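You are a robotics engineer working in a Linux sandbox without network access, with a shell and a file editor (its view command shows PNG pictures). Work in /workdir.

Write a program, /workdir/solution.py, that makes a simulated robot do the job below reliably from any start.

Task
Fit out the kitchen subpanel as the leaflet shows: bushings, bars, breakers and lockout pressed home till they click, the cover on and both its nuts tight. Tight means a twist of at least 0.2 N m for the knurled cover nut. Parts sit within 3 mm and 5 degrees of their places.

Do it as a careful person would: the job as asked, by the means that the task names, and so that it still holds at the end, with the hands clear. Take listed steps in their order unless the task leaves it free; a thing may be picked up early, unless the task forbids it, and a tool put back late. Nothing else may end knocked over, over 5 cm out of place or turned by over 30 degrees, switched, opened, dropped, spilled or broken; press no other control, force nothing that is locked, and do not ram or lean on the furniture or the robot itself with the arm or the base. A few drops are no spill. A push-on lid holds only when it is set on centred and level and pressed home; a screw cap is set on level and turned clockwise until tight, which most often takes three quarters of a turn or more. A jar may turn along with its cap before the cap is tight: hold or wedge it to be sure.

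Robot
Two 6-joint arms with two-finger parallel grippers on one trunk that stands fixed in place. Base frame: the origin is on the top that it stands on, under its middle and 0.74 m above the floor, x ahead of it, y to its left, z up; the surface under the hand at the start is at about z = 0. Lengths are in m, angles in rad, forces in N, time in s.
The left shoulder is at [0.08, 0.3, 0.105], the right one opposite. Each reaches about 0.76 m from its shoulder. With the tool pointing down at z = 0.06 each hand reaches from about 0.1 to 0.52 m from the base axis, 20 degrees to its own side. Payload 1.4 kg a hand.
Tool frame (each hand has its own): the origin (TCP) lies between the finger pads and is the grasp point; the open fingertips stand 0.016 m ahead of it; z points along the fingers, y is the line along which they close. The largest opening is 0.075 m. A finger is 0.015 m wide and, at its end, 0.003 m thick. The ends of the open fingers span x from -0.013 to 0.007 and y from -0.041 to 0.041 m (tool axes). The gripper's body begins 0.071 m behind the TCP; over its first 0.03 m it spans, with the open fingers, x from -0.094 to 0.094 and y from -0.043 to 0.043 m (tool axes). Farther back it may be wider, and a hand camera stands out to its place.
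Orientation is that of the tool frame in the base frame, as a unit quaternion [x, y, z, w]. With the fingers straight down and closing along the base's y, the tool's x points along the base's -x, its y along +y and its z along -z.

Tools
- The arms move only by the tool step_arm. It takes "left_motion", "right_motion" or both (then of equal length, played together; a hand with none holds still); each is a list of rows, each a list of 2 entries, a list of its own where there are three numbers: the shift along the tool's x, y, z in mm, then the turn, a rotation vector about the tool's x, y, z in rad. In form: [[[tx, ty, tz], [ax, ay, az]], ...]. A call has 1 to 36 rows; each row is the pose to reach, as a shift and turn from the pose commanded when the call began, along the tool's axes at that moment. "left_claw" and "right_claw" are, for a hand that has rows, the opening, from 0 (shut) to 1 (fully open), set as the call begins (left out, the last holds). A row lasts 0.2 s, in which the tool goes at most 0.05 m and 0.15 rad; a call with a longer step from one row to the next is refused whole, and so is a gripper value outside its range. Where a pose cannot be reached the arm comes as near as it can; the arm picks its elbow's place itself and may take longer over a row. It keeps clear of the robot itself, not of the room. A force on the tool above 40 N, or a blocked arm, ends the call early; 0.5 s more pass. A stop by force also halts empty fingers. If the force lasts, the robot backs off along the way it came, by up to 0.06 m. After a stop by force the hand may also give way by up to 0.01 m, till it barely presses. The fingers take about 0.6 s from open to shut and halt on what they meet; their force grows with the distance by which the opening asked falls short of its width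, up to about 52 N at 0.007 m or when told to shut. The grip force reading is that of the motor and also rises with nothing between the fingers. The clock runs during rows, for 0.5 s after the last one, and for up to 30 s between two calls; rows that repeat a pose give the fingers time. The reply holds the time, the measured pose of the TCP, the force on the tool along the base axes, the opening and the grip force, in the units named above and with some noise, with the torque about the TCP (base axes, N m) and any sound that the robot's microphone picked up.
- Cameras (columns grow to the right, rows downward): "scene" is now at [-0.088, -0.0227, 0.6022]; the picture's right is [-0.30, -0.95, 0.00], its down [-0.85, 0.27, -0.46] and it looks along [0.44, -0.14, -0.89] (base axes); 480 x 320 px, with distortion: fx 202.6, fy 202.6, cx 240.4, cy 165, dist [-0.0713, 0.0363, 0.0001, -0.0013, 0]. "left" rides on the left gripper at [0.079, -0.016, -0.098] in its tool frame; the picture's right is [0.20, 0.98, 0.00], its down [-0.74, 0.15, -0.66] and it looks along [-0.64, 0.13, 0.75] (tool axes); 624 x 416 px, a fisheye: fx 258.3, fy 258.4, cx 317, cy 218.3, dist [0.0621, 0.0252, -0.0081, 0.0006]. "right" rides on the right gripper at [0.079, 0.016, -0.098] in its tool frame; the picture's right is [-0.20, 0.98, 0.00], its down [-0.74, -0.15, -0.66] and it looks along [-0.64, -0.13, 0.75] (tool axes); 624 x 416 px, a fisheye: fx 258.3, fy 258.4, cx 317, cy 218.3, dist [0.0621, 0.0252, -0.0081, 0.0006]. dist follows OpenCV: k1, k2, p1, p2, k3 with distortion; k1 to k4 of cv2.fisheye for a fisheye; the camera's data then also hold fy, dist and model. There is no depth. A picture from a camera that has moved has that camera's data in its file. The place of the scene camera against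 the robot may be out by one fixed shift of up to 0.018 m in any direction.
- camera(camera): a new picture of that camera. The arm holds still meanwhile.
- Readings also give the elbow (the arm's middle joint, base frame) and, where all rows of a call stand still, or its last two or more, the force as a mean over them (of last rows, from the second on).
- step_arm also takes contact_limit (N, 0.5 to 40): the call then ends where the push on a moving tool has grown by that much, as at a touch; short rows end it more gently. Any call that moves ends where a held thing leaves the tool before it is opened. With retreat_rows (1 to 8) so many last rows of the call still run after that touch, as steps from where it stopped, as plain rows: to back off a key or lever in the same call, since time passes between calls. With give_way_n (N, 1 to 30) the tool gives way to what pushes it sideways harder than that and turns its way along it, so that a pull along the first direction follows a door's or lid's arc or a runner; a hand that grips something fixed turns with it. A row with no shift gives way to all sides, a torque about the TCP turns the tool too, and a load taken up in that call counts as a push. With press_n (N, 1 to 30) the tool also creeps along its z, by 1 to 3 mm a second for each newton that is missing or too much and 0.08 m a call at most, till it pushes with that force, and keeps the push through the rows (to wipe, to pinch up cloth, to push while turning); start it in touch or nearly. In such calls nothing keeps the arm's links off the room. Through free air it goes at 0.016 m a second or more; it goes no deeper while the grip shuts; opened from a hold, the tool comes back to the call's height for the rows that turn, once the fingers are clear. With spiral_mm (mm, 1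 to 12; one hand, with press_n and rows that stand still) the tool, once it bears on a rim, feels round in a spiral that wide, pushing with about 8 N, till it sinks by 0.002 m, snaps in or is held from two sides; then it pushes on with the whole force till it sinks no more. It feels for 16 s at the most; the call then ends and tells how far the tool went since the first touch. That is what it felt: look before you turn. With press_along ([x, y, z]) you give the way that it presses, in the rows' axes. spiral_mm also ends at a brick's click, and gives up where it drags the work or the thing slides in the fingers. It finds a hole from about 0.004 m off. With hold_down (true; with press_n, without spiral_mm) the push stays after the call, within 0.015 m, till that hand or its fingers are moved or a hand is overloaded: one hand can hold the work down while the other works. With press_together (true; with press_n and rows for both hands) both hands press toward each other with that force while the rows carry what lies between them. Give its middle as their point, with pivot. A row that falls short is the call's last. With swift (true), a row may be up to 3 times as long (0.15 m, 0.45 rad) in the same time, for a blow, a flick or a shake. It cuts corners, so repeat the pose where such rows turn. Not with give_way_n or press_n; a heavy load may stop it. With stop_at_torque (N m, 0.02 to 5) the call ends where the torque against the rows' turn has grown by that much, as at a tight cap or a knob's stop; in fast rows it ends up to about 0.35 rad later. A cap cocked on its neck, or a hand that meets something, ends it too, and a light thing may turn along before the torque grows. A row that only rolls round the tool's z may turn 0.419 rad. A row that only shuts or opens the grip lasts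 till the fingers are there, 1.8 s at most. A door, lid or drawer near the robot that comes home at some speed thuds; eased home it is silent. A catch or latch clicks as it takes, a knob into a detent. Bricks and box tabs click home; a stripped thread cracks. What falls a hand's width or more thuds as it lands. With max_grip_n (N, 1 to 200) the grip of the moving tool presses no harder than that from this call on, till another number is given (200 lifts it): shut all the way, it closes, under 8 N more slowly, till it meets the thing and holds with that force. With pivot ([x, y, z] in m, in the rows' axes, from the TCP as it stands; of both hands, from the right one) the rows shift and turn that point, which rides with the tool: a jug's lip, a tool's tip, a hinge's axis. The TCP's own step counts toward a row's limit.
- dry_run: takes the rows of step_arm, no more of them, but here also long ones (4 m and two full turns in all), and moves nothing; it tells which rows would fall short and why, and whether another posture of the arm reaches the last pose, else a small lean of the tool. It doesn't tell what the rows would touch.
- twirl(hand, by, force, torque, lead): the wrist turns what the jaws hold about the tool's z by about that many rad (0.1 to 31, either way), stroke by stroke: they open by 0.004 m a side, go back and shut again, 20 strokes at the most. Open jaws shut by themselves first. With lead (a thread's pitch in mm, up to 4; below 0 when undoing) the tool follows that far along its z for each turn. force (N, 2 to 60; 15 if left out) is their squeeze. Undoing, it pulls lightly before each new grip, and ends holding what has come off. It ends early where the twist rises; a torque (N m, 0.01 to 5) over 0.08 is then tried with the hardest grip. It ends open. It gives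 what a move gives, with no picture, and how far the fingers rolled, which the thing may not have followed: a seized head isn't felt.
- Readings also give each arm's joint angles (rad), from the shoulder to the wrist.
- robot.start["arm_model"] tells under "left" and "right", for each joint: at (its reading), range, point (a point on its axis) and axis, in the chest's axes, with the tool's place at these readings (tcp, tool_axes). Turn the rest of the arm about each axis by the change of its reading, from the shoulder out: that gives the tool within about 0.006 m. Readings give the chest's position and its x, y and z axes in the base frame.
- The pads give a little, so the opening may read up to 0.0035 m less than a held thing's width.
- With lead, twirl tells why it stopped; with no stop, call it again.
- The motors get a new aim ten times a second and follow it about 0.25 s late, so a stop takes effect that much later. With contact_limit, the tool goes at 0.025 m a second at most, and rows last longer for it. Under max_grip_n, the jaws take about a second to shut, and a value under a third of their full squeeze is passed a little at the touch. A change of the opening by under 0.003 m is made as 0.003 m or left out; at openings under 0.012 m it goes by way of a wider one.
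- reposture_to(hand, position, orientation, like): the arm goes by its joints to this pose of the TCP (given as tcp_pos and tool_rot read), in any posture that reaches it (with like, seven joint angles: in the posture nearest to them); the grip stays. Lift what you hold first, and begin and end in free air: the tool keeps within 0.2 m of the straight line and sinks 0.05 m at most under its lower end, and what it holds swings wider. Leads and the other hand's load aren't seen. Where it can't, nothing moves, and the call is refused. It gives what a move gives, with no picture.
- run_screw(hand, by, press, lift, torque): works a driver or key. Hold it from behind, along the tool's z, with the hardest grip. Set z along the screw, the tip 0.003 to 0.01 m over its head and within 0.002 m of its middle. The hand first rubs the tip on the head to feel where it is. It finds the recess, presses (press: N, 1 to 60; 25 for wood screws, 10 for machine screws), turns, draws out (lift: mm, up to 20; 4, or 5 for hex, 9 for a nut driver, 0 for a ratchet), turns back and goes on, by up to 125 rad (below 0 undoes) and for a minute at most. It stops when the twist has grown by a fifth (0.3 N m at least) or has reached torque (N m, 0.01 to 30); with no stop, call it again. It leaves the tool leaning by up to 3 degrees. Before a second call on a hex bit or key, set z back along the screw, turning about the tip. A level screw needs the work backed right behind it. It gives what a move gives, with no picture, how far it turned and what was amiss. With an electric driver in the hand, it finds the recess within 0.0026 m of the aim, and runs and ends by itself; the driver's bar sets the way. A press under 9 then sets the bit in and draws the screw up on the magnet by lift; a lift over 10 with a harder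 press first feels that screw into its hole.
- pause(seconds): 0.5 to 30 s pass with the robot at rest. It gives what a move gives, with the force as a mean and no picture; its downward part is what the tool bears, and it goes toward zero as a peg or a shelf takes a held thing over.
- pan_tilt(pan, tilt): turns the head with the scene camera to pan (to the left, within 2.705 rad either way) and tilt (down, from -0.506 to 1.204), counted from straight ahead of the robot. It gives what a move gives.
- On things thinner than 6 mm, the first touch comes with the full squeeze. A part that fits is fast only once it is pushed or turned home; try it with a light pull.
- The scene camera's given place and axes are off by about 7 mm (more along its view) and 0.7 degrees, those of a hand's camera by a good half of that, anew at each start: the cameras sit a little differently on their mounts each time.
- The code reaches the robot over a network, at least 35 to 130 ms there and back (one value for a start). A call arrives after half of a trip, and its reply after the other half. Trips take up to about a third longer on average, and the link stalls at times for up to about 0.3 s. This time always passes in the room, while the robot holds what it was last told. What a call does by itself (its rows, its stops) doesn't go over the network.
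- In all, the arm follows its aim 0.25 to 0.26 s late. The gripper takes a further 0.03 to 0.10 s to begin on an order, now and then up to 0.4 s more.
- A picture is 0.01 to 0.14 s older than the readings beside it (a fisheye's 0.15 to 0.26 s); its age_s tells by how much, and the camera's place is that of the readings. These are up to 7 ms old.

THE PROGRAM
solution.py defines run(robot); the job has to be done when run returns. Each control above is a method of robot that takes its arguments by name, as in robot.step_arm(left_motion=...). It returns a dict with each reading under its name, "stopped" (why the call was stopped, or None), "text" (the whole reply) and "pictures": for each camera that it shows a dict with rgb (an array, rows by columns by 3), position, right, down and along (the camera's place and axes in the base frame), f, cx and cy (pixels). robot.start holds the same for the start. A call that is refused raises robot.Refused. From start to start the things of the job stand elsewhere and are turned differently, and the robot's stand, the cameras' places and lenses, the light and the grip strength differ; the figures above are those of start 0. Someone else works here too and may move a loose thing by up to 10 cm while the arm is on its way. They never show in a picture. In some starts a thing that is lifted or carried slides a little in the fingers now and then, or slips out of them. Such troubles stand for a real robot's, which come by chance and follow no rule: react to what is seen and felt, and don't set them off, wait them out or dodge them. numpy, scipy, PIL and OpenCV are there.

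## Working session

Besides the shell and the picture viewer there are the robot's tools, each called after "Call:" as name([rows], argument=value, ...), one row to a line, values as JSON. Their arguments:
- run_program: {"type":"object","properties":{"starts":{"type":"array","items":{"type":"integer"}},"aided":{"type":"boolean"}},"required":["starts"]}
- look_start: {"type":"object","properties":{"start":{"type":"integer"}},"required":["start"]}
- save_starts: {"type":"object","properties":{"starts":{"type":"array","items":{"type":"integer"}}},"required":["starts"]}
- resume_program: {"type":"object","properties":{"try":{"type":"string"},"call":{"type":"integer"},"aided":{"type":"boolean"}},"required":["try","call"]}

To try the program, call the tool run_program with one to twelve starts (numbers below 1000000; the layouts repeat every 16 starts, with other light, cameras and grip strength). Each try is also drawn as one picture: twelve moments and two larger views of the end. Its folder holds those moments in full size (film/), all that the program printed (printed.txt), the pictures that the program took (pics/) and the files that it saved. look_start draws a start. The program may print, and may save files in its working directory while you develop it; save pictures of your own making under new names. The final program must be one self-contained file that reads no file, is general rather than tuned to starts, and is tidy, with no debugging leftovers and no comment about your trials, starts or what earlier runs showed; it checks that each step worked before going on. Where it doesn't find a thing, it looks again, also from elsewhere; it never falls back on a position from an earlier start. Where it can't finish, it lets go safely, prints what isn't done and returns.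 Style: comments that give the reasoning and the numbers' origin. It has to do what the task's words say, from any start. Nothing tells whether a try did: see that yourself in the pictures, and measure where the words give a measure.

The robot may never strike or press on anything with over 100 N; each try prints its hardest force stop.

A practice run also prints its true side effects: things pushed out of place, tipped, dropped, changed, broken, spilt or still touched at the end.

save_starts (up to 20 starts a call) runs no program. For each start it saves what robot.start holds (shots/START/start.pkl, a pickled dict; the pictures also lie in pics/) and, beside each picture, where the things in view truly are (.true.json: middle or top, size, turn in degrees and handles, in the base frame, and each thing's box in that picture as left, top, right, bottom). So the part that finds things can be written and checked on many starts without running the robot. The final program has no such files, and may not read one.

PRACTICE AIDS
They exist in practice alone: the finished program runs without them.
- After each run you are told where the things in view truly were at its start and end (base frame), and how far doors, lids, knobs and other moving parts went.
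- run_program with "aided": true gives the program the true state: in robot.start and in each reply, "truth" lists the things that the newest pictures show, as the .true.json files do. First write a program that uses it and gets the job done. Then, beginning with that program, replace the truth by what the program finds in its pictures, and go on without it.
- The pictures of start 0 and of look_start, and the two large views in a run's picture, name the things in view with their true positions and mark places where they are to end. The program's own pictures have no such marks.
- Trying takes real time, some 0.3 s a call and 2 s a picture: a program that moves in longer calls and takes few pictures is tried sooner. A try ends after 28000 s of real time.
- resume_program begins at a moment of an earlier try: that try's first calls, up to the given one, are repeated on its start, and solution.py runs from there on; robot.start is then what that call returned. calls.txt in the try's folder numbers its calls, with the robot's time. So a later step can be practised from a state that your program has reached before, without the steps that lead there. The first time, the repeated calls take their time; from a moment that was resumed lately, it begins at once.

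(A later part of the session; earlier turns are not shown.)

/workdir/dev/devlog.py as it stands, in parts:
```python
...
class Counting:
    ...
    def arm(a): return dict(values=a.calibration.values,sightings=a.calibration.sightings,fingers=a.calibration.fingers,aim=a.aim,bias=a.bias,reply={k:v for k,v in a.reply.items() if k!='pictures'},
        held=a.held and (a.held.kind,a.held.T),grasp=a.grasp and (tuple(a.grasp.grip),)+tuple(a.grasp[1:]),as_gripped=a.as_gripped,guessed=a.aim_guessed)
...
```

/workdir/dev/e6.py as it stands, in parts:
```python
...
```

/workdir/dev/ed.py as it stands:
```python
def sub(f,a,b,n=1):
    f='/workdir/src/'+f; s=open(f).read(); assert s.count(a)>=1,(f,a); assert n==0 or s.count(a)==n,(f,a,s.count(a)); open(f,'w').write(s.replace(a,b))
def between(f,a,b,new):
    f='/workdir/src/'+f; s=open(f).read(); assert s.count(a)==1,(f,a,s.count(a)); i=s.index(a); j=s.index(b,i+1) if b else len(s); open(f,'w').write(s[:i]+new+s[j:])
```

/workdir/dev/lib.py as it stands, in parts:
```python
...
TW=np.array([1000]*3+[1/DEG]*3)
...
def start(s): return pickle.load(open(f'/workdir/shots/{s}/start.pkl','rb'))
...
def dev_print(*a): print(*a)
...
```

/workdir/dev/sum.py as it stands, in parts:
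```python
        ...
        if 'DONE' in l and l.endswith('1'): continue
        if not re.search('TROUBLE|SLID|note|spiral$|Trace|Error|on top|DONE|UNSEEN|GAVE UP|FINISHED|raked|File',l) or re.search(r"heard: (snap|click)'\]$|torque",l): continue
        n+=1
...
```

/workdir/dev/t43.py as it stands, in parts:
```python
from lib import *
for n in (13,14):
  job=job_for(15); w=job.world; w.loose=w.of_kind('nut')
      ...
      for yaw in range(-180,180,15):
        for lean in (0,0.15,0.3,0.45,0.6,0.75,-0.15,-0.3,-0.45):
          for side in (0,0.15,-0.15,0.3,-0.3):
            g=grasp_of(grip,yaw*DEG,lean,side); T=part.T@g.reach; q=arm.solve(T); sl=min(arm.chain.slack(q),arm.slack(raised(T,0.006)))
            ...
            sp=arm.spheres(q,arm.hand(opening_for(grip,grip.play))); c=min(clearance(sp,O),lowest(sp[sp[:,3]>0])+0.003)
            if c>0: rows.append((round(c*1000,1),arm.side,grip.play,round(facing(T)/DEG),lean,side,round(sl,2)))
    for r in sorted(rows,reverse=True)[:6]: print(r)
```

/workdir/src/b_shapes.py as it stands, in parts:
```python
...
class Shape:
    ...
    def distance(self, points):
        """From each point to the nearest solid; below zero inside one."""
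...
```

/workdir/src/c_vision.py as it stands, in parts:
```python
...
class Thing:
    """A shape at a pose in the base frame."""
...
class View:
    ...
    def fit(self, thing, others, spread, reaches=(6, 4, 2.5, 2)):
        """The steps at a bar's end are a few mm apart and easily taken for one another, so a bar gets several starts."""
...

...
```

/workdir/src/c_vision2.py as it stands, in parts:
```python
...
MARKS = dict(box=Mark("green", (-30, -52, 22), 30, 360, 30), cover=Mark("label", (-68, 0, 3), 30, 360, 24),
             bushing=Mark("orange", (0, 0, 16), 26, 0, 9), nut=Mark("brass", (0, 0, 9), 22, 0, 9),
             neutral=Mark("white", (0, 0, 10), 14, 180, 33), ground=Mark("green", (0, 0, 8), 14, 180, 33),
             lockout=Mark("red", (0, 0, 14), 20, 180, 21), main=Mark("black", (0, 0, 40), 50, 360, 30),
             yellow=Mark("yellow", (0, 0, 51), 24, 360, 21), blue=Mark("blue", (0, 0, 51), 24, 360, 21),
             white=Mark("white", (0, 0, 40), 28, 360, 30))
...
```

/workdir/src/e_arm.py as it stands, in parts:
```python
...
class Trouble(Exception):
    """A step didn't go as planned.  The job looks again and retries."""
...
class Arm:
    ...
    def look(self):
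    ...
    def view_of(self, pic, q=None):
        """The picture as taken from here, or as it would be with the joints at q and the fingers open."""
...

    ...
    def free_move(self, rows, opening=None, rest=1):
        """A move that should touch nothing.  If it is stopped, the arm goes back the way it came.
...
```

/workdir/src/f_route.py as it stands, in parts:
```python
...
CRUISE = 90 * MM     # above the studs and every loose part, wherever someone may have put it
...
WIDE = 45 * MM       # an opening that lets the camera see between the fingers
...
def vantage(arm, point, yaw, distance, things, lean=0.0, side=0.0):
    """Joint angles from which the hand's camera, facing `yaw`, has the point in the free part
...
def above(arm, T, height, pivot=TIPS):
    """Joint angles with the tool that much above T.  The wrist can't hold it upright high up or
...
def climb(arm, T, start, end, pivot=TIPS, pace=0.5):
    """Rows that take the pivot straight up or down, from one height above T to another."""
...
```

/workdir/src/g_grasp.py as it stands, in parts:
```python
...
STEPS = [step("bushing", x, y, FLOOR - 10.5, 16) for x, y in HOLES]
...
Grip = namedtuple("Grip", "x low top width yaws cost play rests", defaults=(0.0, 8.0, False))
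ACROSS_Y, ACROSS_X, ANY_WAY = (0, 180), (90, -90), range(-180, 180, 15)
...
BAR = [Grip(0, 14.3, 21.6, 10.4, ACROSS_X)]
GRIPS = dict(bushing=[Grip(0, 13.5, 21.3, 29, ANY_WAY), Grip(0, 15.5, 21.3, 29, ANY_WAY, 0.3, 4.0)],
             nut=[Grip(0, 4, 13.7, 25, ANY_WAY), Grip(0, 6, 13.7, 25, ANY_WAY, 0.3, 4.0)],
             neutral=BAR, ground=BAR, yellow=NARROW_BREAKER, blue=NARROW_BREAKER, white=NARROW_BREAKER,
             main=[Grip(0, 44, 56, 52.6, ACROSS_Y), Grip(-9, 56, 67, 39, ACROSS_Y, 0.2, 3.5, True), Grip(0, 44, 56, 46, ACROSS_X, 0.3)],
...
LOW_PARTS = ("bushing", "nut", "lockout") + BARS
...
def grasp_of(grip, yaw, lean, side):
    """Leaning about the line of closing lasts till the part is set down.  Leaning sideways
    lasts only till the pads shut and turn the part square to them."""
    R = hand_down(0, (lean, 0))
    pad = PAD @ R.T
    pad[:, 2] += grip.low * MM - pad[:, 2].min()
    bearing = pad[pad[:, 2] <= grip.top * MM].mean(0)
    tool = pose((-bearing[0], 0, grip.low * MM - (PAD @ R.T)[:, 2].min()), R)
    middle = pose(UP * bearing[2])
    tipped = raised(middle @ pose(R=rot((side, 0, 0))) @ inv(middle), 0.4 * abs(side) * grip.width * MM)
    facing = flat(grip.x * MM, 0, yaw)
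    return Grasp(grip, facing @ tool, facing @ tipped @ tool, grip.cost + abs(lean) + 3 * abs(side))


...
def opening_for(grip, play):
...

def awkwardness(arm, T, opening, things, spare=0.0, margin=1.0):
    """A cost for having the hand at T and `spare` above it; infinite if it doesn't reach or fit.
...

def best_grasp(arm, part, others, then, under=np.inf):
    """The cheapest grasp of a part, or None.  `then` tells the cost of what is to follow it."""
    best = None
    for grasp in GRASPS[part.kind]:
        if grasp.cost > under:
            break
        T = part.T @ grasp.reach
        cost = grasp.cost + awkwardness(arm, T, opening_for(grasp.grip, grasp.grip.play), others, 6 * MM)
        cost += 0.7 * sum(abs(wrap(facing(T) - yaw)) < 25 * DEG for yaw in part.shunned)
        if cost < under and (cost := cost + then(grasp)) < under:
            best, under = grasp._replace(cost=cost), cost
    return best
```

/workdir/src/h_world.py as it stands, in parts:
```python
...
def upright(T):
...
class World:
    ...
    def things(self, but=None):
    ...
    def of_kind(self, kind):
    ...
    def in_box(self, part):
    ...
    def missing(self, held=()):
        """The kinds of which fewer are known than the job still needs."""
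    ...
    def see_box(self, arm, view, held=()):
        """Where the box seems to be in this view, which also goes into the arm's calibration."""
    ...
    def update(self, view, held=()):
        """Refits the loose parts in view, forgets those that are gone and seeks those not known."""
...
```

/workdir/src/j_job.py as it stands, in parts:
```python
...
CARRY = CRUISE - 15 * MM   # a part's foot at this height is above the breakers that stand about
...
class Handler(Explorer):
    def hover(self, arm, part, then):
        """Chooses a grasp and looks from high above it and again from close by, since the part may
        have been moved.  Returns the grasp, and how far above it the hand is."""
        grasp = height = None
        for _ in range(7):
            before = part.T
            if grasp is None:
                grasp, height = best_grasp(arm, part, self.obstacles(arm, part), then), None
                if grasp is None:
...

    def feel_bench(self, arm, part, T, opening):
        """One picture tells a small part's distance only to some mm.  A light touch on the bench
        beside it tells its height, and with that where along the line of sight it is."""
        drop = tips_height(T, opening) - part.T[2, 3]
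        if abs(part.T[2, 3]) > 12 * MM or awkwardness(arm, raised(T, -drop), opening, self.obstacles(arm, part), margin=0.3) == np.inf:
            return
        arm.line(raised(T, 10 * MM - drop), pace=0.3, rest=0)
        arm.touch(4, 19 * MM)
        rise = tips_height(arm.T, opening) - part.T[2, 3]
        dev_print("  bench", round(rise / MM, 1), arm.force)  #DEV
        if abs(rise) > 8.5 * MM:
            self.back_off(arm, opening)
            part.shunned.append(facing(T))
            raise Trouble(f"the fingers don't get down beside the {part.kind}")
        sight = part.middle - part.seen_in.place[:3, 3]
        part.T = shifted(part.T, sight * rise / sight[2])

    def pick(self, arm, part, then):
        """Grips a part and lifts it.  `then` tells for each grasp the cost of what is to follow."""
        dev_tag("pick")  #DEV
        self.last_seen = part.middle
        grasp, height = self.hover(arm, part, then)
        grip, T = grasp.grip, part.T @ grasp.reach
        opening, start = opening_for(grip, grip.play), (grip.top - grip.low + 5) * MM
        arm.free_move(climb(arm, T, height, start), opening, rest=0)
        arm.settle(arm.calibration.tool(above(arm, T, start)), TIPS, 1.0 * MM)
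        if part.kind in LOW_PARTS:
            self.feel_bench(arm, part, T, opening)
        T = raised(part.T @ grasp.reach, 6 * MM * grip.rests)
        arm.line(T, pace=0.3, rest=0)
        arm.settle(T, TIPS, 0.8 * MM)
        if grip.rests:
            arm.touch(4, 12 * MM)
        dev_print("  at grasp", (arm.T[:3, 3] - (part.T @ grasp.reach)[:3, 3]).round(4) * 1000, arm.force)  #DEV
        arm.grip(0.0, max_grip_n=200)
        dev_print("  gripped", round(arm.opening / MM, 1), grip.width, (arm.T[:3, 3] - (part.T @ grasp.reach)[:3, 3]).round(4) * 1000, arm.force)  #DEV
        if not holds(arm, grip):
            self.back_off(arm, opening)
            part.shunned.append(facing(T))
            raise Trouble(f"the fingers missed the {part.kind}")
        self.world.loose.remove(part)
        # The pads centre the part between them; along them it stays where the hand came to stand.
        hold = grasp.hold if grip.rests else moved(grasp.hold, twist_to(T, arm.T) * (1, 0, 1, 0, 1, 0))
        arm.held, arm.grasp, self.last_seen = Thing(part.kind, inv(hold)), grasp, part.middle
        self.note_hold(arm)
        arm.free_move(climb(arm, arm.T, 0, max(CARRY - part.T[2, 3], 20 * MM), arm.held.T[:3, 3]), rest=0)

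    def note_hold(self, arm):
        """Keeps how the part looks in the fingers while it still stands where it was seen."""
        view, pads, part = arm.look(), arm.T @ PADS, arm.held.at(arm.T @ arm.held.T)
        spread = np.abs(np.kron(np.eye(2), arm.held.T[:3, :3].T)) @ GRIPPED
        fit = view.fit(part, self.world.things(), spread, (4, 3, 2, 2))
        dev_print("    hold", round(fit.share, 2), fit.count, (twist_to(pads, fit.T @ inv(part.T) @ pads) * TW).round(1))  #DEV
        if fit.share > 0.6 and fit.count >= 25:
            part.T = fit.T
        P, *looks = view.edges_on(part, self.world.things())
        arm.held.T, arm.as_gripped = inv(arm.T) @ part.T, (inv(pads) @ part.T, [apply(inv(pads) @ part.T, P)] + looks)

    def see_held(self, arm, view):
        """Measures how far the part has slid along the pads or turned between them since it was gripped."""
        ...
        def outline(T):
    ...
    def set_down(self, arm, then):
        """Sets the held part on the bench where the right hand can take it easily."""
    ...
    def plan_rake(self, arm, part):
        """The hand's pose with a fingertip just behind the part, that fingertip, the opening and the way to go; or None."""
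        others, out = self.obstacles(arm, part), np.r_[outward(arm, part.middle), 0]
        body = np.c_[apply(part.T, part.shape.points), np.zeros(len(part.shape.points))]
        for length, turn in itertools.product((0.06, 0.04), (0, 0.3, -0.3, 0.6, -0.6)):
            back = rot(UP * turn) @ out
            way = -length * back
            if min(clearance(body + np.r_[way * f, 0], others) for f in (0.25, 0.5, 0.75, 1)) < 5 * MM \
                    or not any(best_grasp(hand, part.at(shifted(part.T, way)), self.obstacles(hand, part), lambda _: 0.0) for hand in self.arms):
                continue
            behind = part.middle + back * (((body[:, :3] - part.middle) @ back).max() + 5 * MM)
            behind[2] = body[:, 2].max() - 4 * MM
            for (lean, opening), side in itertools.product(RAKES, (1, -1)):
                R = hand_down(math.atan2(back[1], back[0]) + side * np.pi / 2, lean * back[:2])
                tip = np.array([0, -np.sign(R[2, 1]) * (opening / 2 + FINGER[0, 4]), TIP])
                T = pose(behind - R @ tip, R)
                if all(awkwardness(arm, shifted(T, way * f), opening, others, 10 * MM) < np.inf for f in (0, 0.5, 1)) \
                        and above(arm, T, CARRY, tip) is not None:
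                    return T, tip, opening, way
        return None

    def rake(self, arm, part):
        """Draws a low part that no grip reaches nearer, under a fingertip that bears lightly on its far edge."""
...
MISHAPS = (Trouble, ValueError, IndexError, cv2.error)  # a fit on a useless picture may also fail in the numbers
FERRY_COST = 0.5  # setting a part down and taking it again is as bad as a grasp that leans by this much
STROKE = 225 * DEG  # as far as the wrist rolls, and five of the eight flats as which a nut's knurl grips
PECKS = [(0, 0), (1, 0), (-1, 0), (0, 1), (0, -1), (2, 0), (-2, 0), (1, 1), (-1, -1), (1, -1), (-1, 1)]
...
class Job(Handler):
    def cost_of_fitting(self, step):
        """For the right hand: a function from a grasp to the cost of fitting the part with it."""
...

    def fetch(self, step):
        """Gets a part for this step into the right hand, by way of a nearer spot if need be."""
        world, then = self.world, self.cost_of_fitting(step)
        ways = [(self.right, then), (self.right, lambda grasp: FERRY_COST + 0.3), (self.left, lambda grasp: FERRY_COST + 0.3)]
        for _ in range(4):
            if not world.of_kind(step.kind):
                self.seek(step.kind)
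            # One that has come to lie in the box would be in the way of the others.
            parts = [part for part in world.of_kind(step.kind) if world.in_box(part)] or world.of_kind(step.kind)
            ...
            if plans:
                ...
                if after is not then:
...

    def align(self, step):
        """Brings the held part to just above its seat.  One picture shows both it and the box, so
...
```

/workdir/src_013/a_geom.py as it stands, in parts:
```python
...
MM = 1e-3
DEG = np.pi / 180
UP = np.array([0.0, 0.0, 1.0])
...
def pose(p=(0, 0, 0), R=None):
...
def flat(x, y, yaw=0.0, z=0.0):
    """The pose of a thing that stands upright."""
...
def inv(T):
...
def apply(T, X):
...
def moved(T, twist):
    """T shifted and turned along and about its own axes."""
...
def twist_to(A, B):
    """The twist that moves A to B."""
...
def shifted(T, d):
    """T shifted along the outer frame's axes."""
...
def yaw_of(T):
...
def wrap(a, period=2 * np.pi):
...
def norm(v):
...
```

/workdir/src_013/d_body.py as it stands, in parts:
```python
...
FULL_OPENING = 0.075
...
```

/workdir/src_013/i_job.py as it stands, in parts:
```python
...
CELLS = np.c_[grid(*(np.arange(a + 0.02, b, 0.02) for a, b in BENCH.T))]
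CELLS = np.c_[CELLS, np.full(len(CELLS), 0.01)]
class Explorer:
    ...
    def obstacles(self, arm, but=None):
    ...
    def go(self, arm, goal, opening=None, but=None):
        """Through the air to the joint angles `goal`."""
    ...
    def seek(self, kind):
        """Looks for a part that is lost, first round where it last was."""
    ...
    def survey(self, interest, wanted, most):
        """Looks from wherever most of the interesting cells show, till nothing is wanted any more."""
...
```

```bash
cd /workdir/dev && python - <<'E'
from ed import *
sub('g_grasp.py','''GRIPS = dict(bushing=[Grip(0, 13.5, 21.3, 29, ANY_WAY), Grip(0, 15.5, 21.3, 29, ANY_WAY, 0.3, 4.0)],
             nut=[Grip(0, 4, 13.7, 25, ANY_WAY), Grip(0, 6, 13.7, 25, ANY_WAY, 0.3, 4.0)],
''','''# In a tight spot a round part is taken higher up with less play, and right by a wall with the pads' front half.
GRIPS = dict(bushing=[Grip(0, 13.5, 21.3, 29, ANY_WAY)] + [Grip(x, 15.5, 21.3, 29, ANY_WAY, 0.3 + x / 10, 4.0) for x in (0, 4)],
             nut=[Grip(0, 4, 13.7, 25, ANY_WAY)] + [Grip(x, 5, 13.7, 25, ANY_WAY, 0.3 + x / 10, 4.0) for x in (0, 4.5)],
''')
sub('g_grasp.py','''    facing = flat(grip.x * MM, 0, yaw)
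''','''    along = pose((grip.x * MM, 0, 0))
    facing = flat(0, 0, yaw) @ along if grip.yaws is ANY_WAY else along @ flat(0, 0, yaw)
''')
between('j_job.py','    def hover(self','    def feel_bench','''    def look_aside(self, arm, part):
        """For a part that the box hides from where it has to be gripped: its pose in the box's axes, seen from elsewhere."""
        pic, others = self.robot.start["pictures"][arm.side], self.world.things(part)
        stations = [q for yaw in np.arange(0, 360, 20) * DEG
                    if (q := vantage(arm, part.middle, yaw, 0.2, self.obstacles(arm))) is not None]
        self.go(arm, max(stations, key=lambda q: len(arm.view_of(pic, q).outline(part, others)[0]), default=None), FULL_OPENING)
        view = arm.look()
        self.world.update(view)
        box = self.world.see_box(arm, view) if part.seen_in is view else None
        if box is None:
            return None
        T, sight = inv(box) @ part.T, (part.middle - view.place[:3, 3]) @ box[:3, :3]
        dev_print("  aside", T[:3, 3])  #DEV
        return shifted(T, -sight * T[2, 3] / sight[2] * (not self.world.in_box(part)))  # it stands as high as the box does

    def hover(self, arm, part, then):
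        """Chooses a grasp and looks from high above it and again from close by, since the part may
        have been moved.  Returns the grasp, and how far above it the hand is."""
        grasp = height = by_box = None
        for _ in range(8):
            before = part.T
            if grasp is None:
                grasp, height = best_grasp(arm, part, self.obstacles(arm, part), then), None
                if grasp is None:
                    raise Trouble(f"the {part.kind} can't be gripped where it is")
            grip, T = grasp.grip, part.T @ grasp.reach
            opening, high = opening_for(grip, grip.play), CRUISE - grip.low * MM
            low = high if high < 55 * MM else (grip.top - grip.low + 14) * MM
            if height is None:
                self.go(arm, above(arm, T, high), max(opening, WIDE))
                height = high
            else:
                arm.free_move(climb(arm, T, height, low))
                height = low
            view = arm.look()
            self.world.update(view)
            if part in self.world.loose and part.seen_in is not view:
                box = None if by_box is None else self.world.see_box(arm, view)
                if box is None:
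                    dev_print("  UNSEEN", part.kind)  #DEV
                    if any(abs(wrap(facing(T) - yaw)) < 25 * DEG for yaw in part.shunned):
                        by_box = self.look_aside(arm, part)
                    part.shunned.append(facing(T))
                    grasp = None
                else:
                    part.T = upright(box @ by_box)
            if part not in self.world.loose:
                raise Trouble(f"the {part.kind} isn't where it was")
            if not MARKS[part.kind].period:
                part.T = flat(*part.T[:2, 3], yaw_of(before), part.T[2, 3])
            shift = twist_to(before, part.T)
            if grasp: dev_print("  pick", arm.side, part.kind, round(height / MM), (shift * TW).round(1), "z", round(part.T[2, 3] / MM, 1), "cost", round(grasp.cost, 2), "lean", round(np.arccos(-grasp.hold[2, 2]), 2), round(norm(twist_to(grasp.hold, grasp.reach)[3:]), 2), "play", grip.play, grip.x)  #DEV
            if grasp is None or norm(shift[:3]) > 15 * MM or abs(shift[5]) > 10 * DEG \\
                    or awkwardness(arm, part.T @ grasp.reach, opening, self.obstacles(arm, part), margin=0.3) == np.inf:
                grasp = None
            elif height == low:
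                return grasp, height
        self.world.loose.remove(part)
        raise Trouble(f"the {part.kind} can't be made out")

''')
sub('j_job.py','''        self.note_hold(arm)
        arm.free_move(climb(arm, arm.T, 0, max(CARRY - part.T[2, 3], 20 * MM), arm.held.T[:3, 3]), rest=0)
''','''        shown = self.note_hold(arm)
        arm.free_move(climb(arm, arm.T, 0, max(CARRY - part.T[2, 3], 20 * MM), arm.held.T[:3, 3]), rest=0)
        if not shown:
            self.note_hold(arm)
''')
sub('j_job.py','''        """Keeps how the part looks in the fingers while it still stands where it was seen."""''','''        """Keeps how the part looks in the fingers, best while it still stands where it was seen.
        Returns whether most of it showed."""''')
sub('j_job.py','''[apply(inv(pads) @ part.T, P)] + looks)
''','''[apply(inv(pads) @ part.T, P)] + looks)
        return fit.count >= 0.6 * len(view.outline(part, [])[0])
''')
E
sed -i "s/|spiral\$|/|lowered \\\\((?!0, 0)|aside|/" sum.py; grep -n "lowered" sum.py | cut -c1-200; python t9.py 15; cd .. && dev/build.sh dev/e6.py
```

```text
23:        if not re.search('TROUBLE|SLID|note|lowered \((?!0, 0)|aside|Trace|Error|on top|DONE|UNSEEN|GAVE UP|FINISHED|raked|File',l) or re.search(r"heard: (snap|click)'\]$|torque",l): continue
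15 bus bus bus bus:.1/.0 neu:.5/.0 gro:L mai yel blu whi:.4/.0 yel yel:.1/.0 blu cov:.3/.0 nut:L:.6/.0 [nut [ 0.443 -0.093] r=0.435 rake [] 0s] 30
```

```bash
cd /workdir/dev && sed -i "s/^for n in (13,14)/for n in (14,)/; s/(0,0.15,-0.15,0.3,-0.3)/(0,)/; s/(0,0.15,0.3,0.45,0.6,0.75,-0.15,-0.3,-0.45)/(0,0.1,0.2,-0.1)/; s/if c>0: rows.append((round(c\*1000,1),/if c>-0.0005: rows.append((round(c*1000,1),grip.x,(sp[np.argmin([clearance(s[None],O) for s in sp])]*1000).round(),/; s/sorted(rows,reverse=True)/sorted(rows,key=lambda r:-r[0])/" t43.py && python t43.py
```

```text
cover on
(np.float64(0.1), 0, array([434., -74.,  65.,   0.]), 'right', 4.0, 4, 0, 0, np.float64(0.23))
(np.float64(-0.2), 0, array([ 429., -125.,   59.,    0.]), 'right', 4.0, -11, 0, 0, np.float64(0.25))
(np.float64(-0.2), 0, array([ 432., -113.,   65.,    0.]), 'right', 4.0, 4, 0.1, 0, np.float64(0.39))
(np.float64(-0.2), 4.5, array([ 432., -110.,   65.,    0.]), 'right', 4.0, -11, 0.1, 0, np.float64(0.38))
(np.float64(-0.2), 4.5, array([434., -66.,  65.,   0.]), 'right', 4.0, 4, 0.1, 0, np.float64(0.38))
```

```bash
cd /workdir/dev && python - <<'E'
from ed import *
between('j_job.py','    def fetch(self','    def align','''    def clear_walls(self, cover):
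        """The cover juts out over the box's walls, so a part that stands right beside them is moved away first."""
        world, lid = self.world, Thing("cover", self.world.box.T @ cover.seat)
        if world.missing():
            self.survey(np.where(lid.distance(CELLS + UP * lid.T[2, 3]) < 0.06, 1.0, 0.1), world.missing, 6)
        for step in STEPS[len(world.fitted) + 1:]:
            for part in world.of_kind(step.kind):
                if not any(best_grasp(arm, part, self.obstacles(arm, part) + [lid], ferrying) for arm in self.arms):
                    for arm in self.arms:
                        if part in world.loose and best_grasp(arm, part, self.obstacles(arm, part), ferrying):
                            self.pick(arm, part, ferrying)
                            self.set_down(arm, self.cost_of_fitting(step))

    def fetch(self, step):
        """Gets a part for this step into the right hand, by way of a nearer spot if need be."""
        world, then = self.world, self.cost_of_fitting(step)
        if step.kind == "cover":
            self.clear_walls(step)
        ways = [(self.right, then), (self.right, ferrying), (self.left, ferrying)]
        for _ in range(4):
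            if not world.of_kind(step.kind):
                self.seek(step.kind)
            # One that has come to lie in the box would be in the way of the others.
            parts = [part for part in world.of_kind(step.kind) if world.in_box(part)] or world.of_kind(step.kind)
            plans = [(grasp.cost, part, arm, after) for part in parts for arm, after in ways
                     if (grasp := best_grasp(arm, part, self.obstacles(arm, part), after))]
            if plans:
                _, part, arm, after = min(plans, key=lambda plan: plan[0])
                self.pick(arm, part, after)
                if after is not then:
                    self.pick(self.right, self.set_down(arm, then), then)
                return
            rakes = [(norm(part.middle - arm.chain.base), arm, part) for part in parts
                     for arm in self.arms if part.kind in LOW_PARTS and self.plan_rake(arm, part)]
            if not rakes:
                break
            self.rake(*min(rakes, key=lambda plan: plan[0])[1:])
        world.loose = [part for part in world.loose if part.kind != step.kind]  # they may have been seen wrongly
        raise Trouble(f"no {step.kind} is within reach")

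''')
sub('j_job.py','''FERRY_COST = 0.5  # setting a part down and taking it again is as bad as a grasp that leans by this much
''','')
sub('j_job.py','''self.obstacles(hand, part), lambda _: 0.0)''','''self.obstacles(hand, part), ferrying)''')
sub('g_grasp.py','''def best_grasp(''','''def ferrying(grasp):
    """Setting a part down and taking it again is as bad as a grasp that leans by this much."""
    return 0.8


def best_grasp(''')
E
sed -i 's/lambda grasp: FERRY_COST + 0.3/ferrying/g' t9.py; cd .. && dev/build.sh dev/e6.py
```

```text
(no output)
```

Call:
run_program(starts=[31,30])

```text
start 31: the program ran to its end; ended at 1431 s after 878 calls; force stops 0; side effects: none; picture: runs/017_start31/film.png
truly, at the start (base frame, m): subpanel cover middle [0.318, 0.161, 0.015], turned -78.0 degrees; cable bushing middle [0.143, -0.36, 0.011], turned -103.0 degrees; cable bushing middle [0.153, -0.461, 0.011], turned -69.0 degrees; cable bushing middle [0.233, -0.448, 0.011], turned -88.0 degrees; cable bushing middle [0.223, -0.611, 0.011], turned -104.0 degrees; white neutral bar middle [0.525, 0.014, 0.011], turned -116.0 degrees; green ground bar middle [0.475, 0.071, 0.011], turned -92.0 degrees; wide main breaker middle [0.428, -0.409, 0.034], turned -70.0 degrees; yellow topped breaker middle [0.334, -0.532, 0.034], turned -82.0 degrees; blue topped breaker middle [0.311, -0.395, 0.034], turned -99.0 degrees; white topped breaker middle [0.502, -0.579, 0.034], turned -94.0 degrees; yellow topped breaker middle [0.452, -0.532, 0.034], turned -89.0 degrees; yellow topped breaker middle [0.338, -0.636, 0.034], turned -72.0 degrees; blue topped breaker middle [0.323, -0.478, 0.034], turned -91.0 degrees; knurled cover nut middle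 [0.443, -0.093, 0.007], turned -86.0 degrees; knurled cover nut middle [0.602, 0.071, 0.007], turned -116.0 degrees
truly, at the end (base frame, m): subpanel cover middle [0.33, -0.201, 0.077], turned -90.0 degrees; wide main breaker middle [0.375, -0.116, 0.054], turned -90.0 degrees; yellow topped breaker middle [0.375, -0.158, 0.054], turned -90.0 degrees; blue topped breaker middle [0.375, -0.186, 0.054], turned -89.0 degrees; white topped breaker middle [0.375, -0.214, 0.054], turned -90.0 degrees; yellow topped breaker middle [0.375, -0.242, 0.054], turned -90.0 degrees; yellow topped breaker middle [0.375, -0.27, 0.054], turned -90.0 degrees; blue topped breaker middle [0.375, -0.298, 0.054], turned -90.0 degrees; knurled cover nut middle [0.3, -0.081, 0.072], turned -175.0 degrees; handle lockout middle [0.184, -0.521, 0.01], turned 27.0 degrees

start 30: the program ran to its end; ended at 1485 s after 852 calls; force stops 2, the hardest at 44 N; side effects: none; picture: runs/017_start30/film.png
truly, at the start (base frame, m): subpanel cover middle [0.331, 0.175, 0.015], turned -102.0 degrees; cable bushing middle [0.151, -0.306, 0.011], turned -120.0 degrees; cable bushing middle [0.292, -0.385, 0.011], turned -117.0 degrees; cable bushing middle [0.19, -0.494, 0.011], turned -109.0 degrees; cable bushing middle [0.243, -0.551, 0.011], turned -110.0 degrees; white neutral bar middle [0.486, 0.052, 0.011], turned -91.0 degrees; green ground bar middle [0.539, 0.159, 0.011], turned -125.0 degrees; wide main breaker middle [0.47, -0.326, 0.034], turned -88.0 degrees; yellow topped breaker middle [0.317, -0.531, 0.034], turned -84.0 degrees; blue topped breaker middle [0.378, -0.411, 0.034], turned -104.0 degrees; white topped breaker middle [0.447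, -0.598, 0.034], turned -103.0 degrees; yellow topped breaker middle [0.439, -0.496, 0.034], turned -76.0 degrees; yellow topped breaker middle [0.35, -0.606, 0.034], turned -117.0 degrees; blue topped breaker middle [0.341, -0.465, 0.034], turned -96.0 degrees; knurled cover nut middle [0.619, 0.015, 0.007], turned -67.0 degrees; knurled cover nut middle [0.531, 0.04, 0.007], turned -117.0 degrees
truly, at the end (base frame, m): subpanel cover middle [0.329, -0.201, 0.077], turned -90.0 degrees; wide main breaker middle [0.375, -0.116, 0.054], turned -90.0 degrees; yellow topped breaker middle [0.375, -0.27, 0.054], turned -90.0 degrees; blue topped breaker middle [0.375, -0.186, 0.054], turned -90.0 degrees; white topped breaker middle [0.375, -0.214, 0.054], turned -90.0 degrees; yellow topped breaker middle [0.375, -0.158, 0.054], turned -90.0 degrees; yellow topped breaker middle [0.375, -0.242, 0.054], turned -90.0 degrees; blue topped breaker middle [0.375, -0.298, 0.054], turned -89.0 degrees; knurled cover nut middle [0.3, -0.319, 0.072], turned -155.0 degrees; knurled cover nut middle [0.3, -0.081, 0.072], turned 53.0 degrees; handle lockout middle [0.365, -0.116, 0.086], turned 90.0 degrees
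```

```bash
cd /workdir && python dev/sum.py 017
```

```text
## 017_start30
<5 ground> [424s p53 m194] note right stopped in row 3: the force on the tool passed its limit at 42 N ['stopped in row 3: the force on the tool passed
   [443s p54 m206] on top [-0.1 0.3 5. ] [-1.6 -0.1 0.2]
   [452s p54 m212] note right stopped in row 2: the force on the tool passed its limit at 44 N ['stopped in row 2: the force on the tool passed
   [459s p55 m216] TROUBLE the ground isn't home
   [539s p62 m239] note right None ["right OOR: row 5 (row 5: the arm would meet the robot's body; short by 0.003 m and 0.0 rad)"]
   [540s p63 m240] note right None ["right OOR: row 1 (row 1: the arm would meet the robot's body; short by 0.008 m and 0.0 rad)"]
   [541s p63 m241] TROUBLE the right arm was stopped: out of reach
<14 nut> [1034s p121 m523] lowered (1, 0) [ 0. -2.3 4.8 -0.6 0.2 -0. ] [-2.6 -3.5 -1.8]
<15 nut> [1291s p132 m637] lowered (1, 0) [-0.5 2. 4.4 0.1 0.4 -0.1] [1.7 3.6 2.2]
<16 lockout> [1485s p139 m713] FINISHED 17
## 017_start31
<4 neutral> [338s p49 m142] SLID 2.7 [0.6 1.3 0. ]
   [346s p50 m149] SLID 2.5 [0.4 1.6 0. ]
<13 cover> [771s p97 m402] UNSEEN nut
   [774s p98 m403] UNSEEN nut
   [774s p98 m403] TROUBLE no clear way for the right arm
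<14 nut> [909s p113 m467] note right stopped in row 6: the held thing left the tool ['stopped in row 6: the held thing left the tool']
   [911s p113 m468] TROUBLE the right arm was stopped: stopped in row 6: the held thing left the tool
<15 nut> [1103s p120 m550] TROUBLE no nut is within reach
   [1152s p134 m565] TROUBLE no nut is within reach
   [1196s p148 m580] TROUBLE no nut is within reach
   [1243s p162 m595] TROUBLE no nut is within reach
   [1286s p176 m610] TROUBLE no nut is within reach
   [1334s p190 m625] TROUBLE no nut is within reach
   [1377s p204 m640] TROUBLE no nut is within reach
   [1424s p218 m655] TROUBLE no nut is within reach
   [1424s p218 m655] GAVE UP no nut is within reach
   [1431s p220 m658] FINISHED 15/workdir/dev/sum.py:23: SyntaxWarning: invalid escape sequence '\('
  if not re.search('TROUBLE|SLID|note|lowered \((?!0, 0)|aside|Trace|Error|on top|DONE|UNSEEN|GAVE UP|FINISHED|raked|File',l) or re.search(r"heard: (snap|click)'\]$|torque",l): continue
```

```bash
cd /workdir && sed -i "s/re.search('TROUBLE|SLID/re.search(r'TROUBLE|SLID/" dev/sum.py; python dev/sum.py 017_start30 385 640
```

```text
## 017_start30
[386s p49 m172] pick right ground 76 [ 2.6 -0.8 0.3 0. 0. 0.1] z -1.1 cost 0.29 lean 0.0 0.0 play 8.0 0
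[388s p50 m173] pick right ground 21 [-0.3 -2.1 3.5 0. 0. -0.1] z 2.4 cost 0.29 lean 0.0 0.0 play 8.0 0
[398s p50 m180] bench -1.1 [-0.3 -2.3 1.4]
[400s p50 m182] at grasp [ 0.3 0.5 -0.6] [-0.1 0.2 -1.4]
[402s p50 m183] gripped 9.0 10.4 [-0.4 0.8 0.1] [-0.1 -0.9 -0.2]
[402s p51 m183] hold 0.66 80 [-4.3 -0.3 0.1 0.4 -0.1 -0.1]
[409s p52 m185] held 699 0.73 [ 0.1 -0.1 -0. ] 0.73 [ 0.1 -0.1 0.2] 9.0
[409s p52 m185] box 0.7 709 [ 0.9 -0.4 0.1 0.1 0.2 -0.1]
[409s p52 m185] align ground 14 [-2.4 0.3 -0.2 -0.4 0.1 -0.4]
[410s p52 m186] ckpt 238 aligned
[416s p53 m189] held 693 0.71 [-0.2 -0. 1.8] 0.71 [-0.3 0.1 1.4] 9.0
[416s p53 m189] lowered (0, 0) [ 0.4 -0.2 5.4 0.1 -0.1 -0.2] [0.2 1.1 0.4]
[418s p53 m190] press 14 [ 0.2 -3.7 34.5] [-2.4 3.5 14.3] 9.0
[420s p53 m191] press 21 [-0. -3.7 34.2] [-1.6 4.9 21.8] 9.0
[422s p53 m192] press 30 [-2.2 -4.4 30.1] [ 0.2 4.3 31.7] 9.0
[423s p53 m193] nudge [-2.4 -4.5 29.7] [ 0.9 7.3 37. ]
[424s p53 m194] note right stopped in row 3: the force on the tool passed its limit at 42 N ['stopped in row 3: the force on the tool passed its limit at 42 N']
[431s p54 m198] box 0.76 826 [ 0.4 -0.6 0.2 -0. 0.4 -0.1]
[431s p54 m198] check 1.0 106 [ 1.4 -3.5 3. -1.6 -3.4 -0.1]
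[443s p54 m206] on top [-0.1 0.3 5. ] [-1.6 -0.1 0.2]
[445s p54 m207] press 14 [ 0.8 0.9 43.3] [ 2.7 1. 15.7] 30.0
[447s p54 m208] press 21 [ 0.4 0.6 42.8] [ 3.1 1.2 21.7] 29.7
[449s p54 m209] press 30 [-1.5 0.2 39.5] [ 4. 1.3 29.9] 29.7
[450s p54 m210] nudge [-1.8 0. 38.8] [ 5.5 0.6 34.7]
[451s p54 m211] nudge [-1.9 -0.2 38.6] [ 6.4 1.8 38.5]
[452s p54 m212] note right stopped in row 2: the force on the tool passed its limit at 44 N ['stopped in row 2: the force on the tool passed its limit at 44 N']
[459s p55 m216] box 0.73 1055 [-0.2 -0.6 -0.7 -0.2 0.3 -0.2]
[459s p55 m216] check 0.95 111 [ 0.1 -4.5 5.8 -2.2 -1.5 0.4]
[459s p55 m216] TROUBLE the ground isn't home
[462s p57 m218] see main -0.22 0.42 49 0.33 [-5.7 3.3 1.9 -0.1 0.1 -1.8]
[468s p58 m219] new main [ 0.477 -0.329 -0.002] 2
[468s p58 m219] pick right ground 76 [ 2.2 1.6 -4.1 0. 0. -0. ] z 18.5 cost 0.92 lean 0.0 0.0 play 8.0 0
[471s p59 m220] pick right ground 21 [ 0.1 1.1 -0.3 0. 0. -0.1] z 18.3 cost 0.92 lean 0.0 0.0 play 8.0 0
[478s p59 m228] at grasp [-0.3 0.3 -1. ] [ 3.8 0.8 -0.7]
[480s p59 m229] gripped 12.6 10.4 [-0.6 0.2 -1. ] [1.3 0. 0.6]
[480s p60 m229] hold 0.73 63 [-0.5 -0.9 -0.3 -0.1 0.1 -0.2]
[482s p60 m230] set down at [ 0.14 -0.42 0. ] -60 0.9
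[517s p61 m231] held 915 0.60 [-0. 0.1 -0.5] 0.60 [ 0.2 -0.1 -0.1] 12.6
[525s p61 m235] down [-2.4 -2.9 -2.8 -0.9 0.2 0. ] [ 0.2 0.3 -1.2]
[537s p62 m238] see blue -0.3 0.98 43 0.27 [-2.7 2. -3.7 -1.1 -0.3 -1.3]
[537s p62 m238] pick right ground 76 [-3.9 -2. 3.1 0. 0. -0.2] z 0.3 cost 0.96 lean 0.5 0.0 play 8.0 0
[539s p62 m239] note right None ["right OOR: row 5 (row 5: the arm would meet the robot's body; short by 0.003 m and 0.0 rad)"]
[539s p63 m239] see yellow -0.34 1.0 40 0.24 [ 1.4 -2.2 -1.9 -0.4 0.5 -1. ]
[539s p63 m239] pick right ground 21 [ 0.5 -0.2 0.8 0. 0. 0.2] z 1.1 cost 0.96 lean 0.5 0.0 play 8.0 0
[540s p63 m240] note right None ["right OOR: row 1 (row 1: the arm would meet the robot's body; short by 0.008 m and 0.0 rad)"]
[541s p63 m241] TROUBLE the right arm was stopped: out of reach
[544s p65 m243] see blue -0.32 0.89 41 0.27 [-4.1 1. -1.4 -1.1 -0.1 -3.4]
[544s p65 m243] see yellow -0.4 0.87 40 0.34 [-6.2 3.4 -2.2 -0.7 0.1 -0.6]
[553s p66 m244] pick right ground 76 [ 3.6 -0.9 -0.5 0. 0. 0. ] z -0.2 cost 0.34 lean 0.0 0.0 play 8.0 0
[555s p67 m245] pick right ground 21 [ 0.1 -0.4 0.6 0. 0. -0.3] z 0.4 cost 0.34 lean 0.0 0.0 play 8.0 0
[564s p67 m251] bench -0.0 [-0.2 0. 1.3]
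[567s p67 m254] at grasp [ 0.6 -0.3 0.2] [-0.6 -0.4 -1. ]
[568s p67 m255] gripped 9.0 10.4 [0.7 0.5 0. ] [-0.9 -0.1 1. ]
[568s p68 m255] hold 0.74 82 [-0.5 -0.3 -0.1 0.2 -0.3 0.3]
[576s p69 m257] held 758 0.75 [-0.2 0.4 0. ] 0.76 [-0.4 0.5 -0.3] 9.0
[576s p69 m257] box 0.72 723 [ 0.7 -0.4 0.4 0. 0.2 0. ]
[576s p69 m257] align ground 14 [-0.3 -0.9 -0.1 -0.1 -0.4 -0.4]
[579s p69 m260] ckpt 329 aligned
[584s p70 m263] held 756 0.76 [-0.4 0.5 -0.1] 0.76 [-0.4 0.5 -0.1] 9.0
[584s p70 m263] lowered (0, 0) [ 0.2 0.4 3.7 -0. -0.1 0.3] [0.8 1. 2.5]
[586s p70 m264] note right None ['heard: snap']
[586s p70 m264] press 14 [-0.3 0.8 33.2] [ 1. 1. 13.8] 9.0
[593s p71 m268] box 0.72 846 [0.4 0.4 0.2 0.1 0.4 0.1]
[593s p71 m268] check 0.87 80 [ 1.2 2.5 -0.7 -0.3 -2.3 0.5]
[593s p71 m268] DONE ground in place 1
[593s p71 m268] ===== 6 main cpu 118
[593s p71 m268] ckpt 339
[597s p72 m269] pick right main 46 [-3.3 -0.5 -2.4 0. 0. -0.2] z -4.2 cost 0.06 lean 0.0 0.0 play 8.0 0
[602s p72 m273] at grasp [-0.4 0.5 0.1] [ 1.1 -0.7 -1.4]
[604s p72 m274] gripped 52.6 52.6 [0.2 0. 0.1] [ 5.1 -0.4 0.9]
[604s p73 m274] hold 0.8 155 [-1.5 -0.2 -0.4 0.1 -0.1 -0.3]
[611s p74 m276] held 2714 0.62 [ 0. -0. 0.] 0.62 [ 0. -0. 0.1] 52.6
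[611s p74 m276] box 0.77 842 [-1.3 0.6 -0.6 0.3 0.7 0.1]
[611s p74 m276] align main 50 [ 1.4 1. -1.1 -0.1 -0.6 -0. ]
[615s p75 m279] held 2714 0.67 [ 0. -0. 0.] 0.67 [ 0. -0. 0.] 52.6
[615s p75 m279] box 0.75 797 [-1.6 0.3 0.3 0.1 0.6 0. ]
[615s p75 m279] align main 16 [-0.7 0.5 0.8 0.2 0.4 0.1]
[617s p75 m281] ckpt 356 aligned
[622s p75 m284] lowered (0, 0) [ 0.7 0.1 -0.6 0.2 -0.4 -0.1] [-5.4 -3.1 -2. ]
[624s p75 m285] press 14 [-2.7 -0.2 58.9] [ 4.7 2.1 16. ] 52.6
[626s p75 m286] note right None ['heard: snap']
[626s p75 m286] press 21 [-2.1 0. 57.7] [ 5.3 3.6 18.6] 52.6
[632s p76 m290] box 0.76 898 [-1.5 0.7 -0.4 0. 0.7 0.2]
[632s p76 m290] check 0.81 175 [ 0.4 0.4 -0.5 0.4 -0.5 -0.3]
[632s p76 m290] DONE main in place 1
[632s p76 m290] ===== 7 yellow cpu 120
[632s p76 m290] ckpt 366
[638s p77 m291] see yellow -0.27 0.66 38 0.17 [-4.6 3.2 -0.5 -0. -0.1 -0.8]
[638s p77 m291] pick right yellow 34 [-0.1 1. 1.5 0. 0. 0.1] z -1.8 cost 0.31 lean 0.0 0.0 play 3.5 -9
```

```bash
cd /workdir && python dev/sum.py 017_start31 735 800 | cut -c1-170; python dev/sum.py 017_start31 860 1110 | grep -v "stroke\|  box" | cut -c1-170
```

```text
## 017_start31
[735s p92 m383] gripped 11.3 11.4 [-0.1 -0.1 0.9] [-3.1 2.7 0.7]
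[735s p93 m383] hold 0.78 154 [ 0.1 0. 0.5 0.3 -0.1 0.3]
[741s p94 m385] held 848 0.85 [ 0. -0.2 0.3] 0.85 [ 0. -0.3 0.4] 11.3
[741s p94 m385] box 0.78 1189 [ 0. -0.8 -0.7 -0.4 -0. 0. ]
[741s p94 m385] align blue 62 [ 0.8 3.6 1.2 1. -1. 0.2]
[746s p95 m390] held 848 0.74 [ 0. -0.2 0.3] 0.75 [ 0. -0.2 0.4] 11.3
[746s p95 m390] box 0.8 1118 [ 0. -0.3 -0.1 -0.2 -0. 0. ]
[746s p95 m390] align blue 16 [-1.2 -1.2 -0.8 -0.3 0.2 -0.1]
[749s p95 m393] ckpt 488 aligned
[754s p95 m396] lowered (0, 0) [ 0. 0.1 0.2 0. -0.5 0.1] [ 4.5 -0.3 4.8]
[756s p95 m397] note right None ['heard: snap']
[756s p95 m397] press 14 [-9.8 0.3 72. ] [ 6.1 -0.2 14.9] 11.3
[762s p96 m401] box 0.81 1151 [-0.2 -0.5 -0.7 -0.2 0.1 -0. ]
[762s p96 m401] check 0.93 134 [-0.3 1. 0.4 1.2 0.1 0.5]
[762s p96 m401] DONE blue in place 1
[762s p96 m401] ===== 13 cover cpu 57
[762s p96 m401] ckpt 497
[771s p97 m402] UNSEEN nut
[774s p98 m403] UNSEEN nut
[774s p98 m403] TROUBLE no clear way for the right arm
[792s p101 m406] pick right cover 80 [-1.5 0.6 2.9 0. 0. 0. ] z 4.3 cost 0.49 lean 0.3 0.0 play 8.0 -13.1
[793s p102 m407] pick right cover 34 [0.1 1.2 1.2 0. 0. 0.2] z 5.5 cost 0.49 lean 0.3 0.0 play 8.0 -13.1
[798s p102 m411] at grasp [-0.2 -0.1 1.2] [-4.2 -7.1 -0.8]
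[800s p102 m412] gripped 13.8 13.2 [-0.1 0.4 1.2] [4.1 6.6 4.5]
[800s p103 m412] hold 0.87 572 [ 0. 0.2 0.9 -0.3 -0.9 -0. ]
## 017_start31
[861s p108 m445] at grasp [ 0.6 -0. -0. ] [ 9.4 -3.5 -0.2]
[863s p108 m446] gripped 24.8 25 [-0.1 0.4 -0.9] [ 8.4 -3. 1.8]
[863s p109 m446] hold 0.83 60 [ 0.4 0.3 0.8 -0.1 0.1 0.1]
[864s p109 m447] set down at [0.2 0.04 0. ] -30 0.27
[871s p110 m448] held 431 0.66 [ 0. -0.1 0.2] 0.66 [-0.1 0.1 0.1] 24.8
[879s p110 m452] down [-0.1 1.2 -3. -0.1 -0.2 0.2] [-1.9 2.5 -0.5]
[893s p111 m456] pick right nut 86 [-0.5 0.5 6.2 0. 0. 0. ] z 3.2 cost 0.26 lean 0.0 0.0 play 8.0 0
[895s p112 m457] pick right nut 24 [ 0.4 0.6 -0.6 0. 0. 0. ] z 2.6 cost 0.26 lean 0.0 0.0 play 8.0 0
[903s p112 m463] bench 1.1 [-1.2 -1.9 0.1]
[905s p112 m465] at grasp [ 0.3 0.3 -0.4] [-0.6 1.2 -1.5]
[907s p112 m466] gripped 24.8 25 [-0. 0.2 0.1] [0.1 0.5 0. ]
[907s p113 m466] hold 0.75 56 [-0.4 0.1 -0.1 0.1 -0.3 0. ]
[909s p113 m467] note right stopped in row 6: the held thing left the tool ['stopped in row 6: the held thing left the tool']
[911s p113 m468] TROUBLE the right arm was stopped: stopped in row 6: the held thing left the tool
[915s p115 m470] new nut [0.206 0.041 0.004] 0
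[922s p116 m471] pick right nut 86 [ 1.2 -1.4 1.8 0. 0. 0. ] z 6.0 cost 0.27 lean 0.0 0.0 play 8.0 0
[924s p117 m472] pick right nut 24 [ 0.2 1.3 -2.3 0. 0. 0. ] z 3.8 cost 0.27 lean 0.0 0.0 play 8.0 0
[933s p117 m478] bench -0.1 [-1.9 -3.8 -0.2]
[934s p117 m480] at grasp [0.4 0.4 0.4] [-0.7 -0.7 -1.3]
[936s p117 m481] gripped 24.5 25 [0.3 0.6 0.4] [-1.2 -1.2 0.9]
[936s p118 m481] hold 0.86 56 [-0.6 -0.1 -0.1 0.1 -0.3 0. ]
[942s p119 m483] held 420 0.78 [-0.3 0.3 0. ] 0.78 [-0.2 0.2 0.3] 24.5
[942s p119 m483] box 0.77 483 [ 0.7 -0.4 0.2 0.5 0.1 0.3]
[942s p119 m483] align nut 16 [ 0.7 1.7 -1.6 -0.6 -0.3 0.4]
[944s p119 m485] ckpt 604 aligned
[949s p119 m488] lowered (0, 0) [-0.1 1.3 5. 1. 0.2 -0.1] [4.3 3.1 4.1]
[1099s p119 m547] note right stopped in row 7: the torque grew by the amount asked ['stopped in row 7: the torque grew by the amount asked']
[1100s p119 m548] note right stopped in row 4: the torque grew by the amount asked ['stopped in row 4: the torque grew by the amount asked']
[1103s p120 m550] box 0.74 275 [ 0.3 -1.1 1.9 -0.5 0.1 0.2]
[1103s p120 m550] check 0.89 79 [ 0.3 -0.2 1.6 2.9 0.6 0. ]
[1103s p120 m550] DONE nut in place 1
[1103s p120 m550] ===== 15 nut cpu 91
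[1103s p120 m550] ckpt 670
[1103s p120 m550] TROUBLE no nut is within reach
```

```bash
cd /workdir/dev && cat t36.py | head -30; cat t32.py; cat show.py
```

```text
from lib import *
def job_at(run,pi,mi):
    log,mov,st=load(run); job=Job(FakeRobot(st)); fitted=fitted_at(run); e=log[pi]; w=job.world
    w.box=Thing('box',e['things'][0][1]); w.leaflet=Thing('leaflet',e['things'][1][1])
    for p,k in fitted:
        if p<=pi: w.add_to_box(STEPS[k])
    w.loose=[Thing(k,T) for k,T in e['things'][5:]]
    m=mov[mi]; arm=job.right if m['side']=='right' else job.left; arm.take({**m['rep'],'text':''}); arm.aim=m['aim']; arm.calibration.values=e['cal']
    arm.held=e['held'] and Thing(*e['held']); return job,arm
if __name__=='__main__':
    job,arm=job_at('013_start5',93,392); w=job.world
    print([ (t.kind,t.T[:2,3].round(2).tolist()) for t in job.obstacles(arm)])
    hand=arm.hand(held=arm.held); sp=arm.spheres(arm.q,hand); print('q',arm.q,'low',lowest(sp),[(t.kind,round(clearance(sp,[t]),3)) for t in job.obstacles(arm) if clearance(sp,[t])<0.03],arm.chain.own_room(arm.q,hand))
    goal=above(arm,w.box.T@STEPS[13].seat@inv(arm.held.T),0.034,arm.held.T[:3,3]); print(goal,room(arm,goal,hand,job.obstacles(arm)))
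    for h in (0.09,0.115,0.15):
        up=lifted(arm,arm.q,hand,h); dn=lifted(arm,goal,hand,h)
        for name,a,b in (('rise',arm.q,up),('mid',up,dn),('down',dn,goal)):
            print(h,name,[(min((round(clearance(arm.spheres(q,hand),[t])*1000),t.kind[:4]) for t in job.obstacles(arm)),round(arm.chain.slack(q),2)) for q in np.linspace(a,b,5)])
    print(route(arm,goal,job.obstacles(arm),hand))
    job,arm=job_at('013_start14',120,420); hand=arm.hand(held=arm.held); sp=arm.spheres(arm.q,hand); print('q',arm.q,arm.chain.slack(arm.q),'low',lowest(sp),[(t.kind,round(clearance(sp,[t]),3)) for t in job.obstacles(arm) if clearance(sp,[t])<0.03])
from lib import *
# colour match of known parts in given pictures: run:idx:kind
ims=[];names=[]
for a in sys.argv[1:]:
    run,i,kind=a.split(':'); i=int(i)
    log,arms,fitted=world_of(run,i); e=log[i]; v=view_from(arms,e); w=box_at(log,arms,fitted,i)
    things=[Thing(k,T) for k,T in log[min(i+1,len(log)-1)]['things'][1:]]
    F=Finder(v)
    for t in things:
        if t.kind!=kind or not v.shows(t.middle[None])[0] and not v.inside(t.middle[None])[0]: continue
        o=[w.box]+[x for x in things if x is not t]
        m,f=F.refind(t,o); t2=t.at(f.T)
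        skin,ring=F.pattern(t2,o); 
        info={c:(len(P),round(float(F.evidence(c,apply(t2.T,P)[None]).mean()),2)) for c,P in skin.items()}
        key=MARKS[kind].colour; uv=v.pixel(apply(t2.T,skin[key])).round().astype(int); uv=uv[v.free[uv[:,1].clip(0,415),uv[:,0].clip(0,623)]>0]
        print(a,round(m,2),round(f.share,2),info,'tint',np.percentile(F.tint[uv[:,1],uv[:,0]],[20,50,80],axis=0).round(2).tolist(),'ref',tint(COLOURS[key]).round(2))
        im=residual_picture(v,t2,o,4); c=v.pixel(t2.middle[None])[0]; c=(np.array([624,416])-c)*4
        x,y=int(np.clip(c[0]-200,0,624*4-400)),int(np.clip(c[1]-200,0,416*4-400)); ims.append(im[y:y+400,x:x+400]); names.append(a)
tile(ims,4,names=names)
import sys,cv2,numpy as np,pickle
# show.py log out cols scale crop(x0,y0,x1,y1 in upright picture) idx...
log=pickle.load(open(sys.argv[1],'rb')); out=sys.argv[2]; cols=int(sys.argv[3]); sc=float(sys.argv[4]); x0,y0,x1,y1=map(int,sys.argv[5].split(','))
ims=[]
for i in map(int,sys.argv[6:]):
    e=log[i]; im=e['pic']['rgb'][...,::-1]
    if e['pic']['model']=='fisheye': im=im[::-1,::-1]
    im=cv2.resize(im[y0:y1,x0:x1],None,fx=sc,fy=sc,interpolation=cv2.INTER_CUBIC if sc>1 else cv2.INTER_AREA)
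    cv2.putText(im,f"{i} {e['name']}",(4,14),0,0.5,(0,255,255),1); ims.append(im)
h=max(i.shape[0] for i in ims); w=max(i.shape[1] for i in ims)
ims=[cv2.copyMakeBorder(i,0,h-i.shape[0],0,w-i.shape[1],0) for i in ims]
while len(ims)%cols: ims.append(np.zeros_like(ims[0]))
cv2.imwrite(out,np.vstack([np.hstack(ims[i:i+cols]) for i in range(0,len(ims),cols)]))
```

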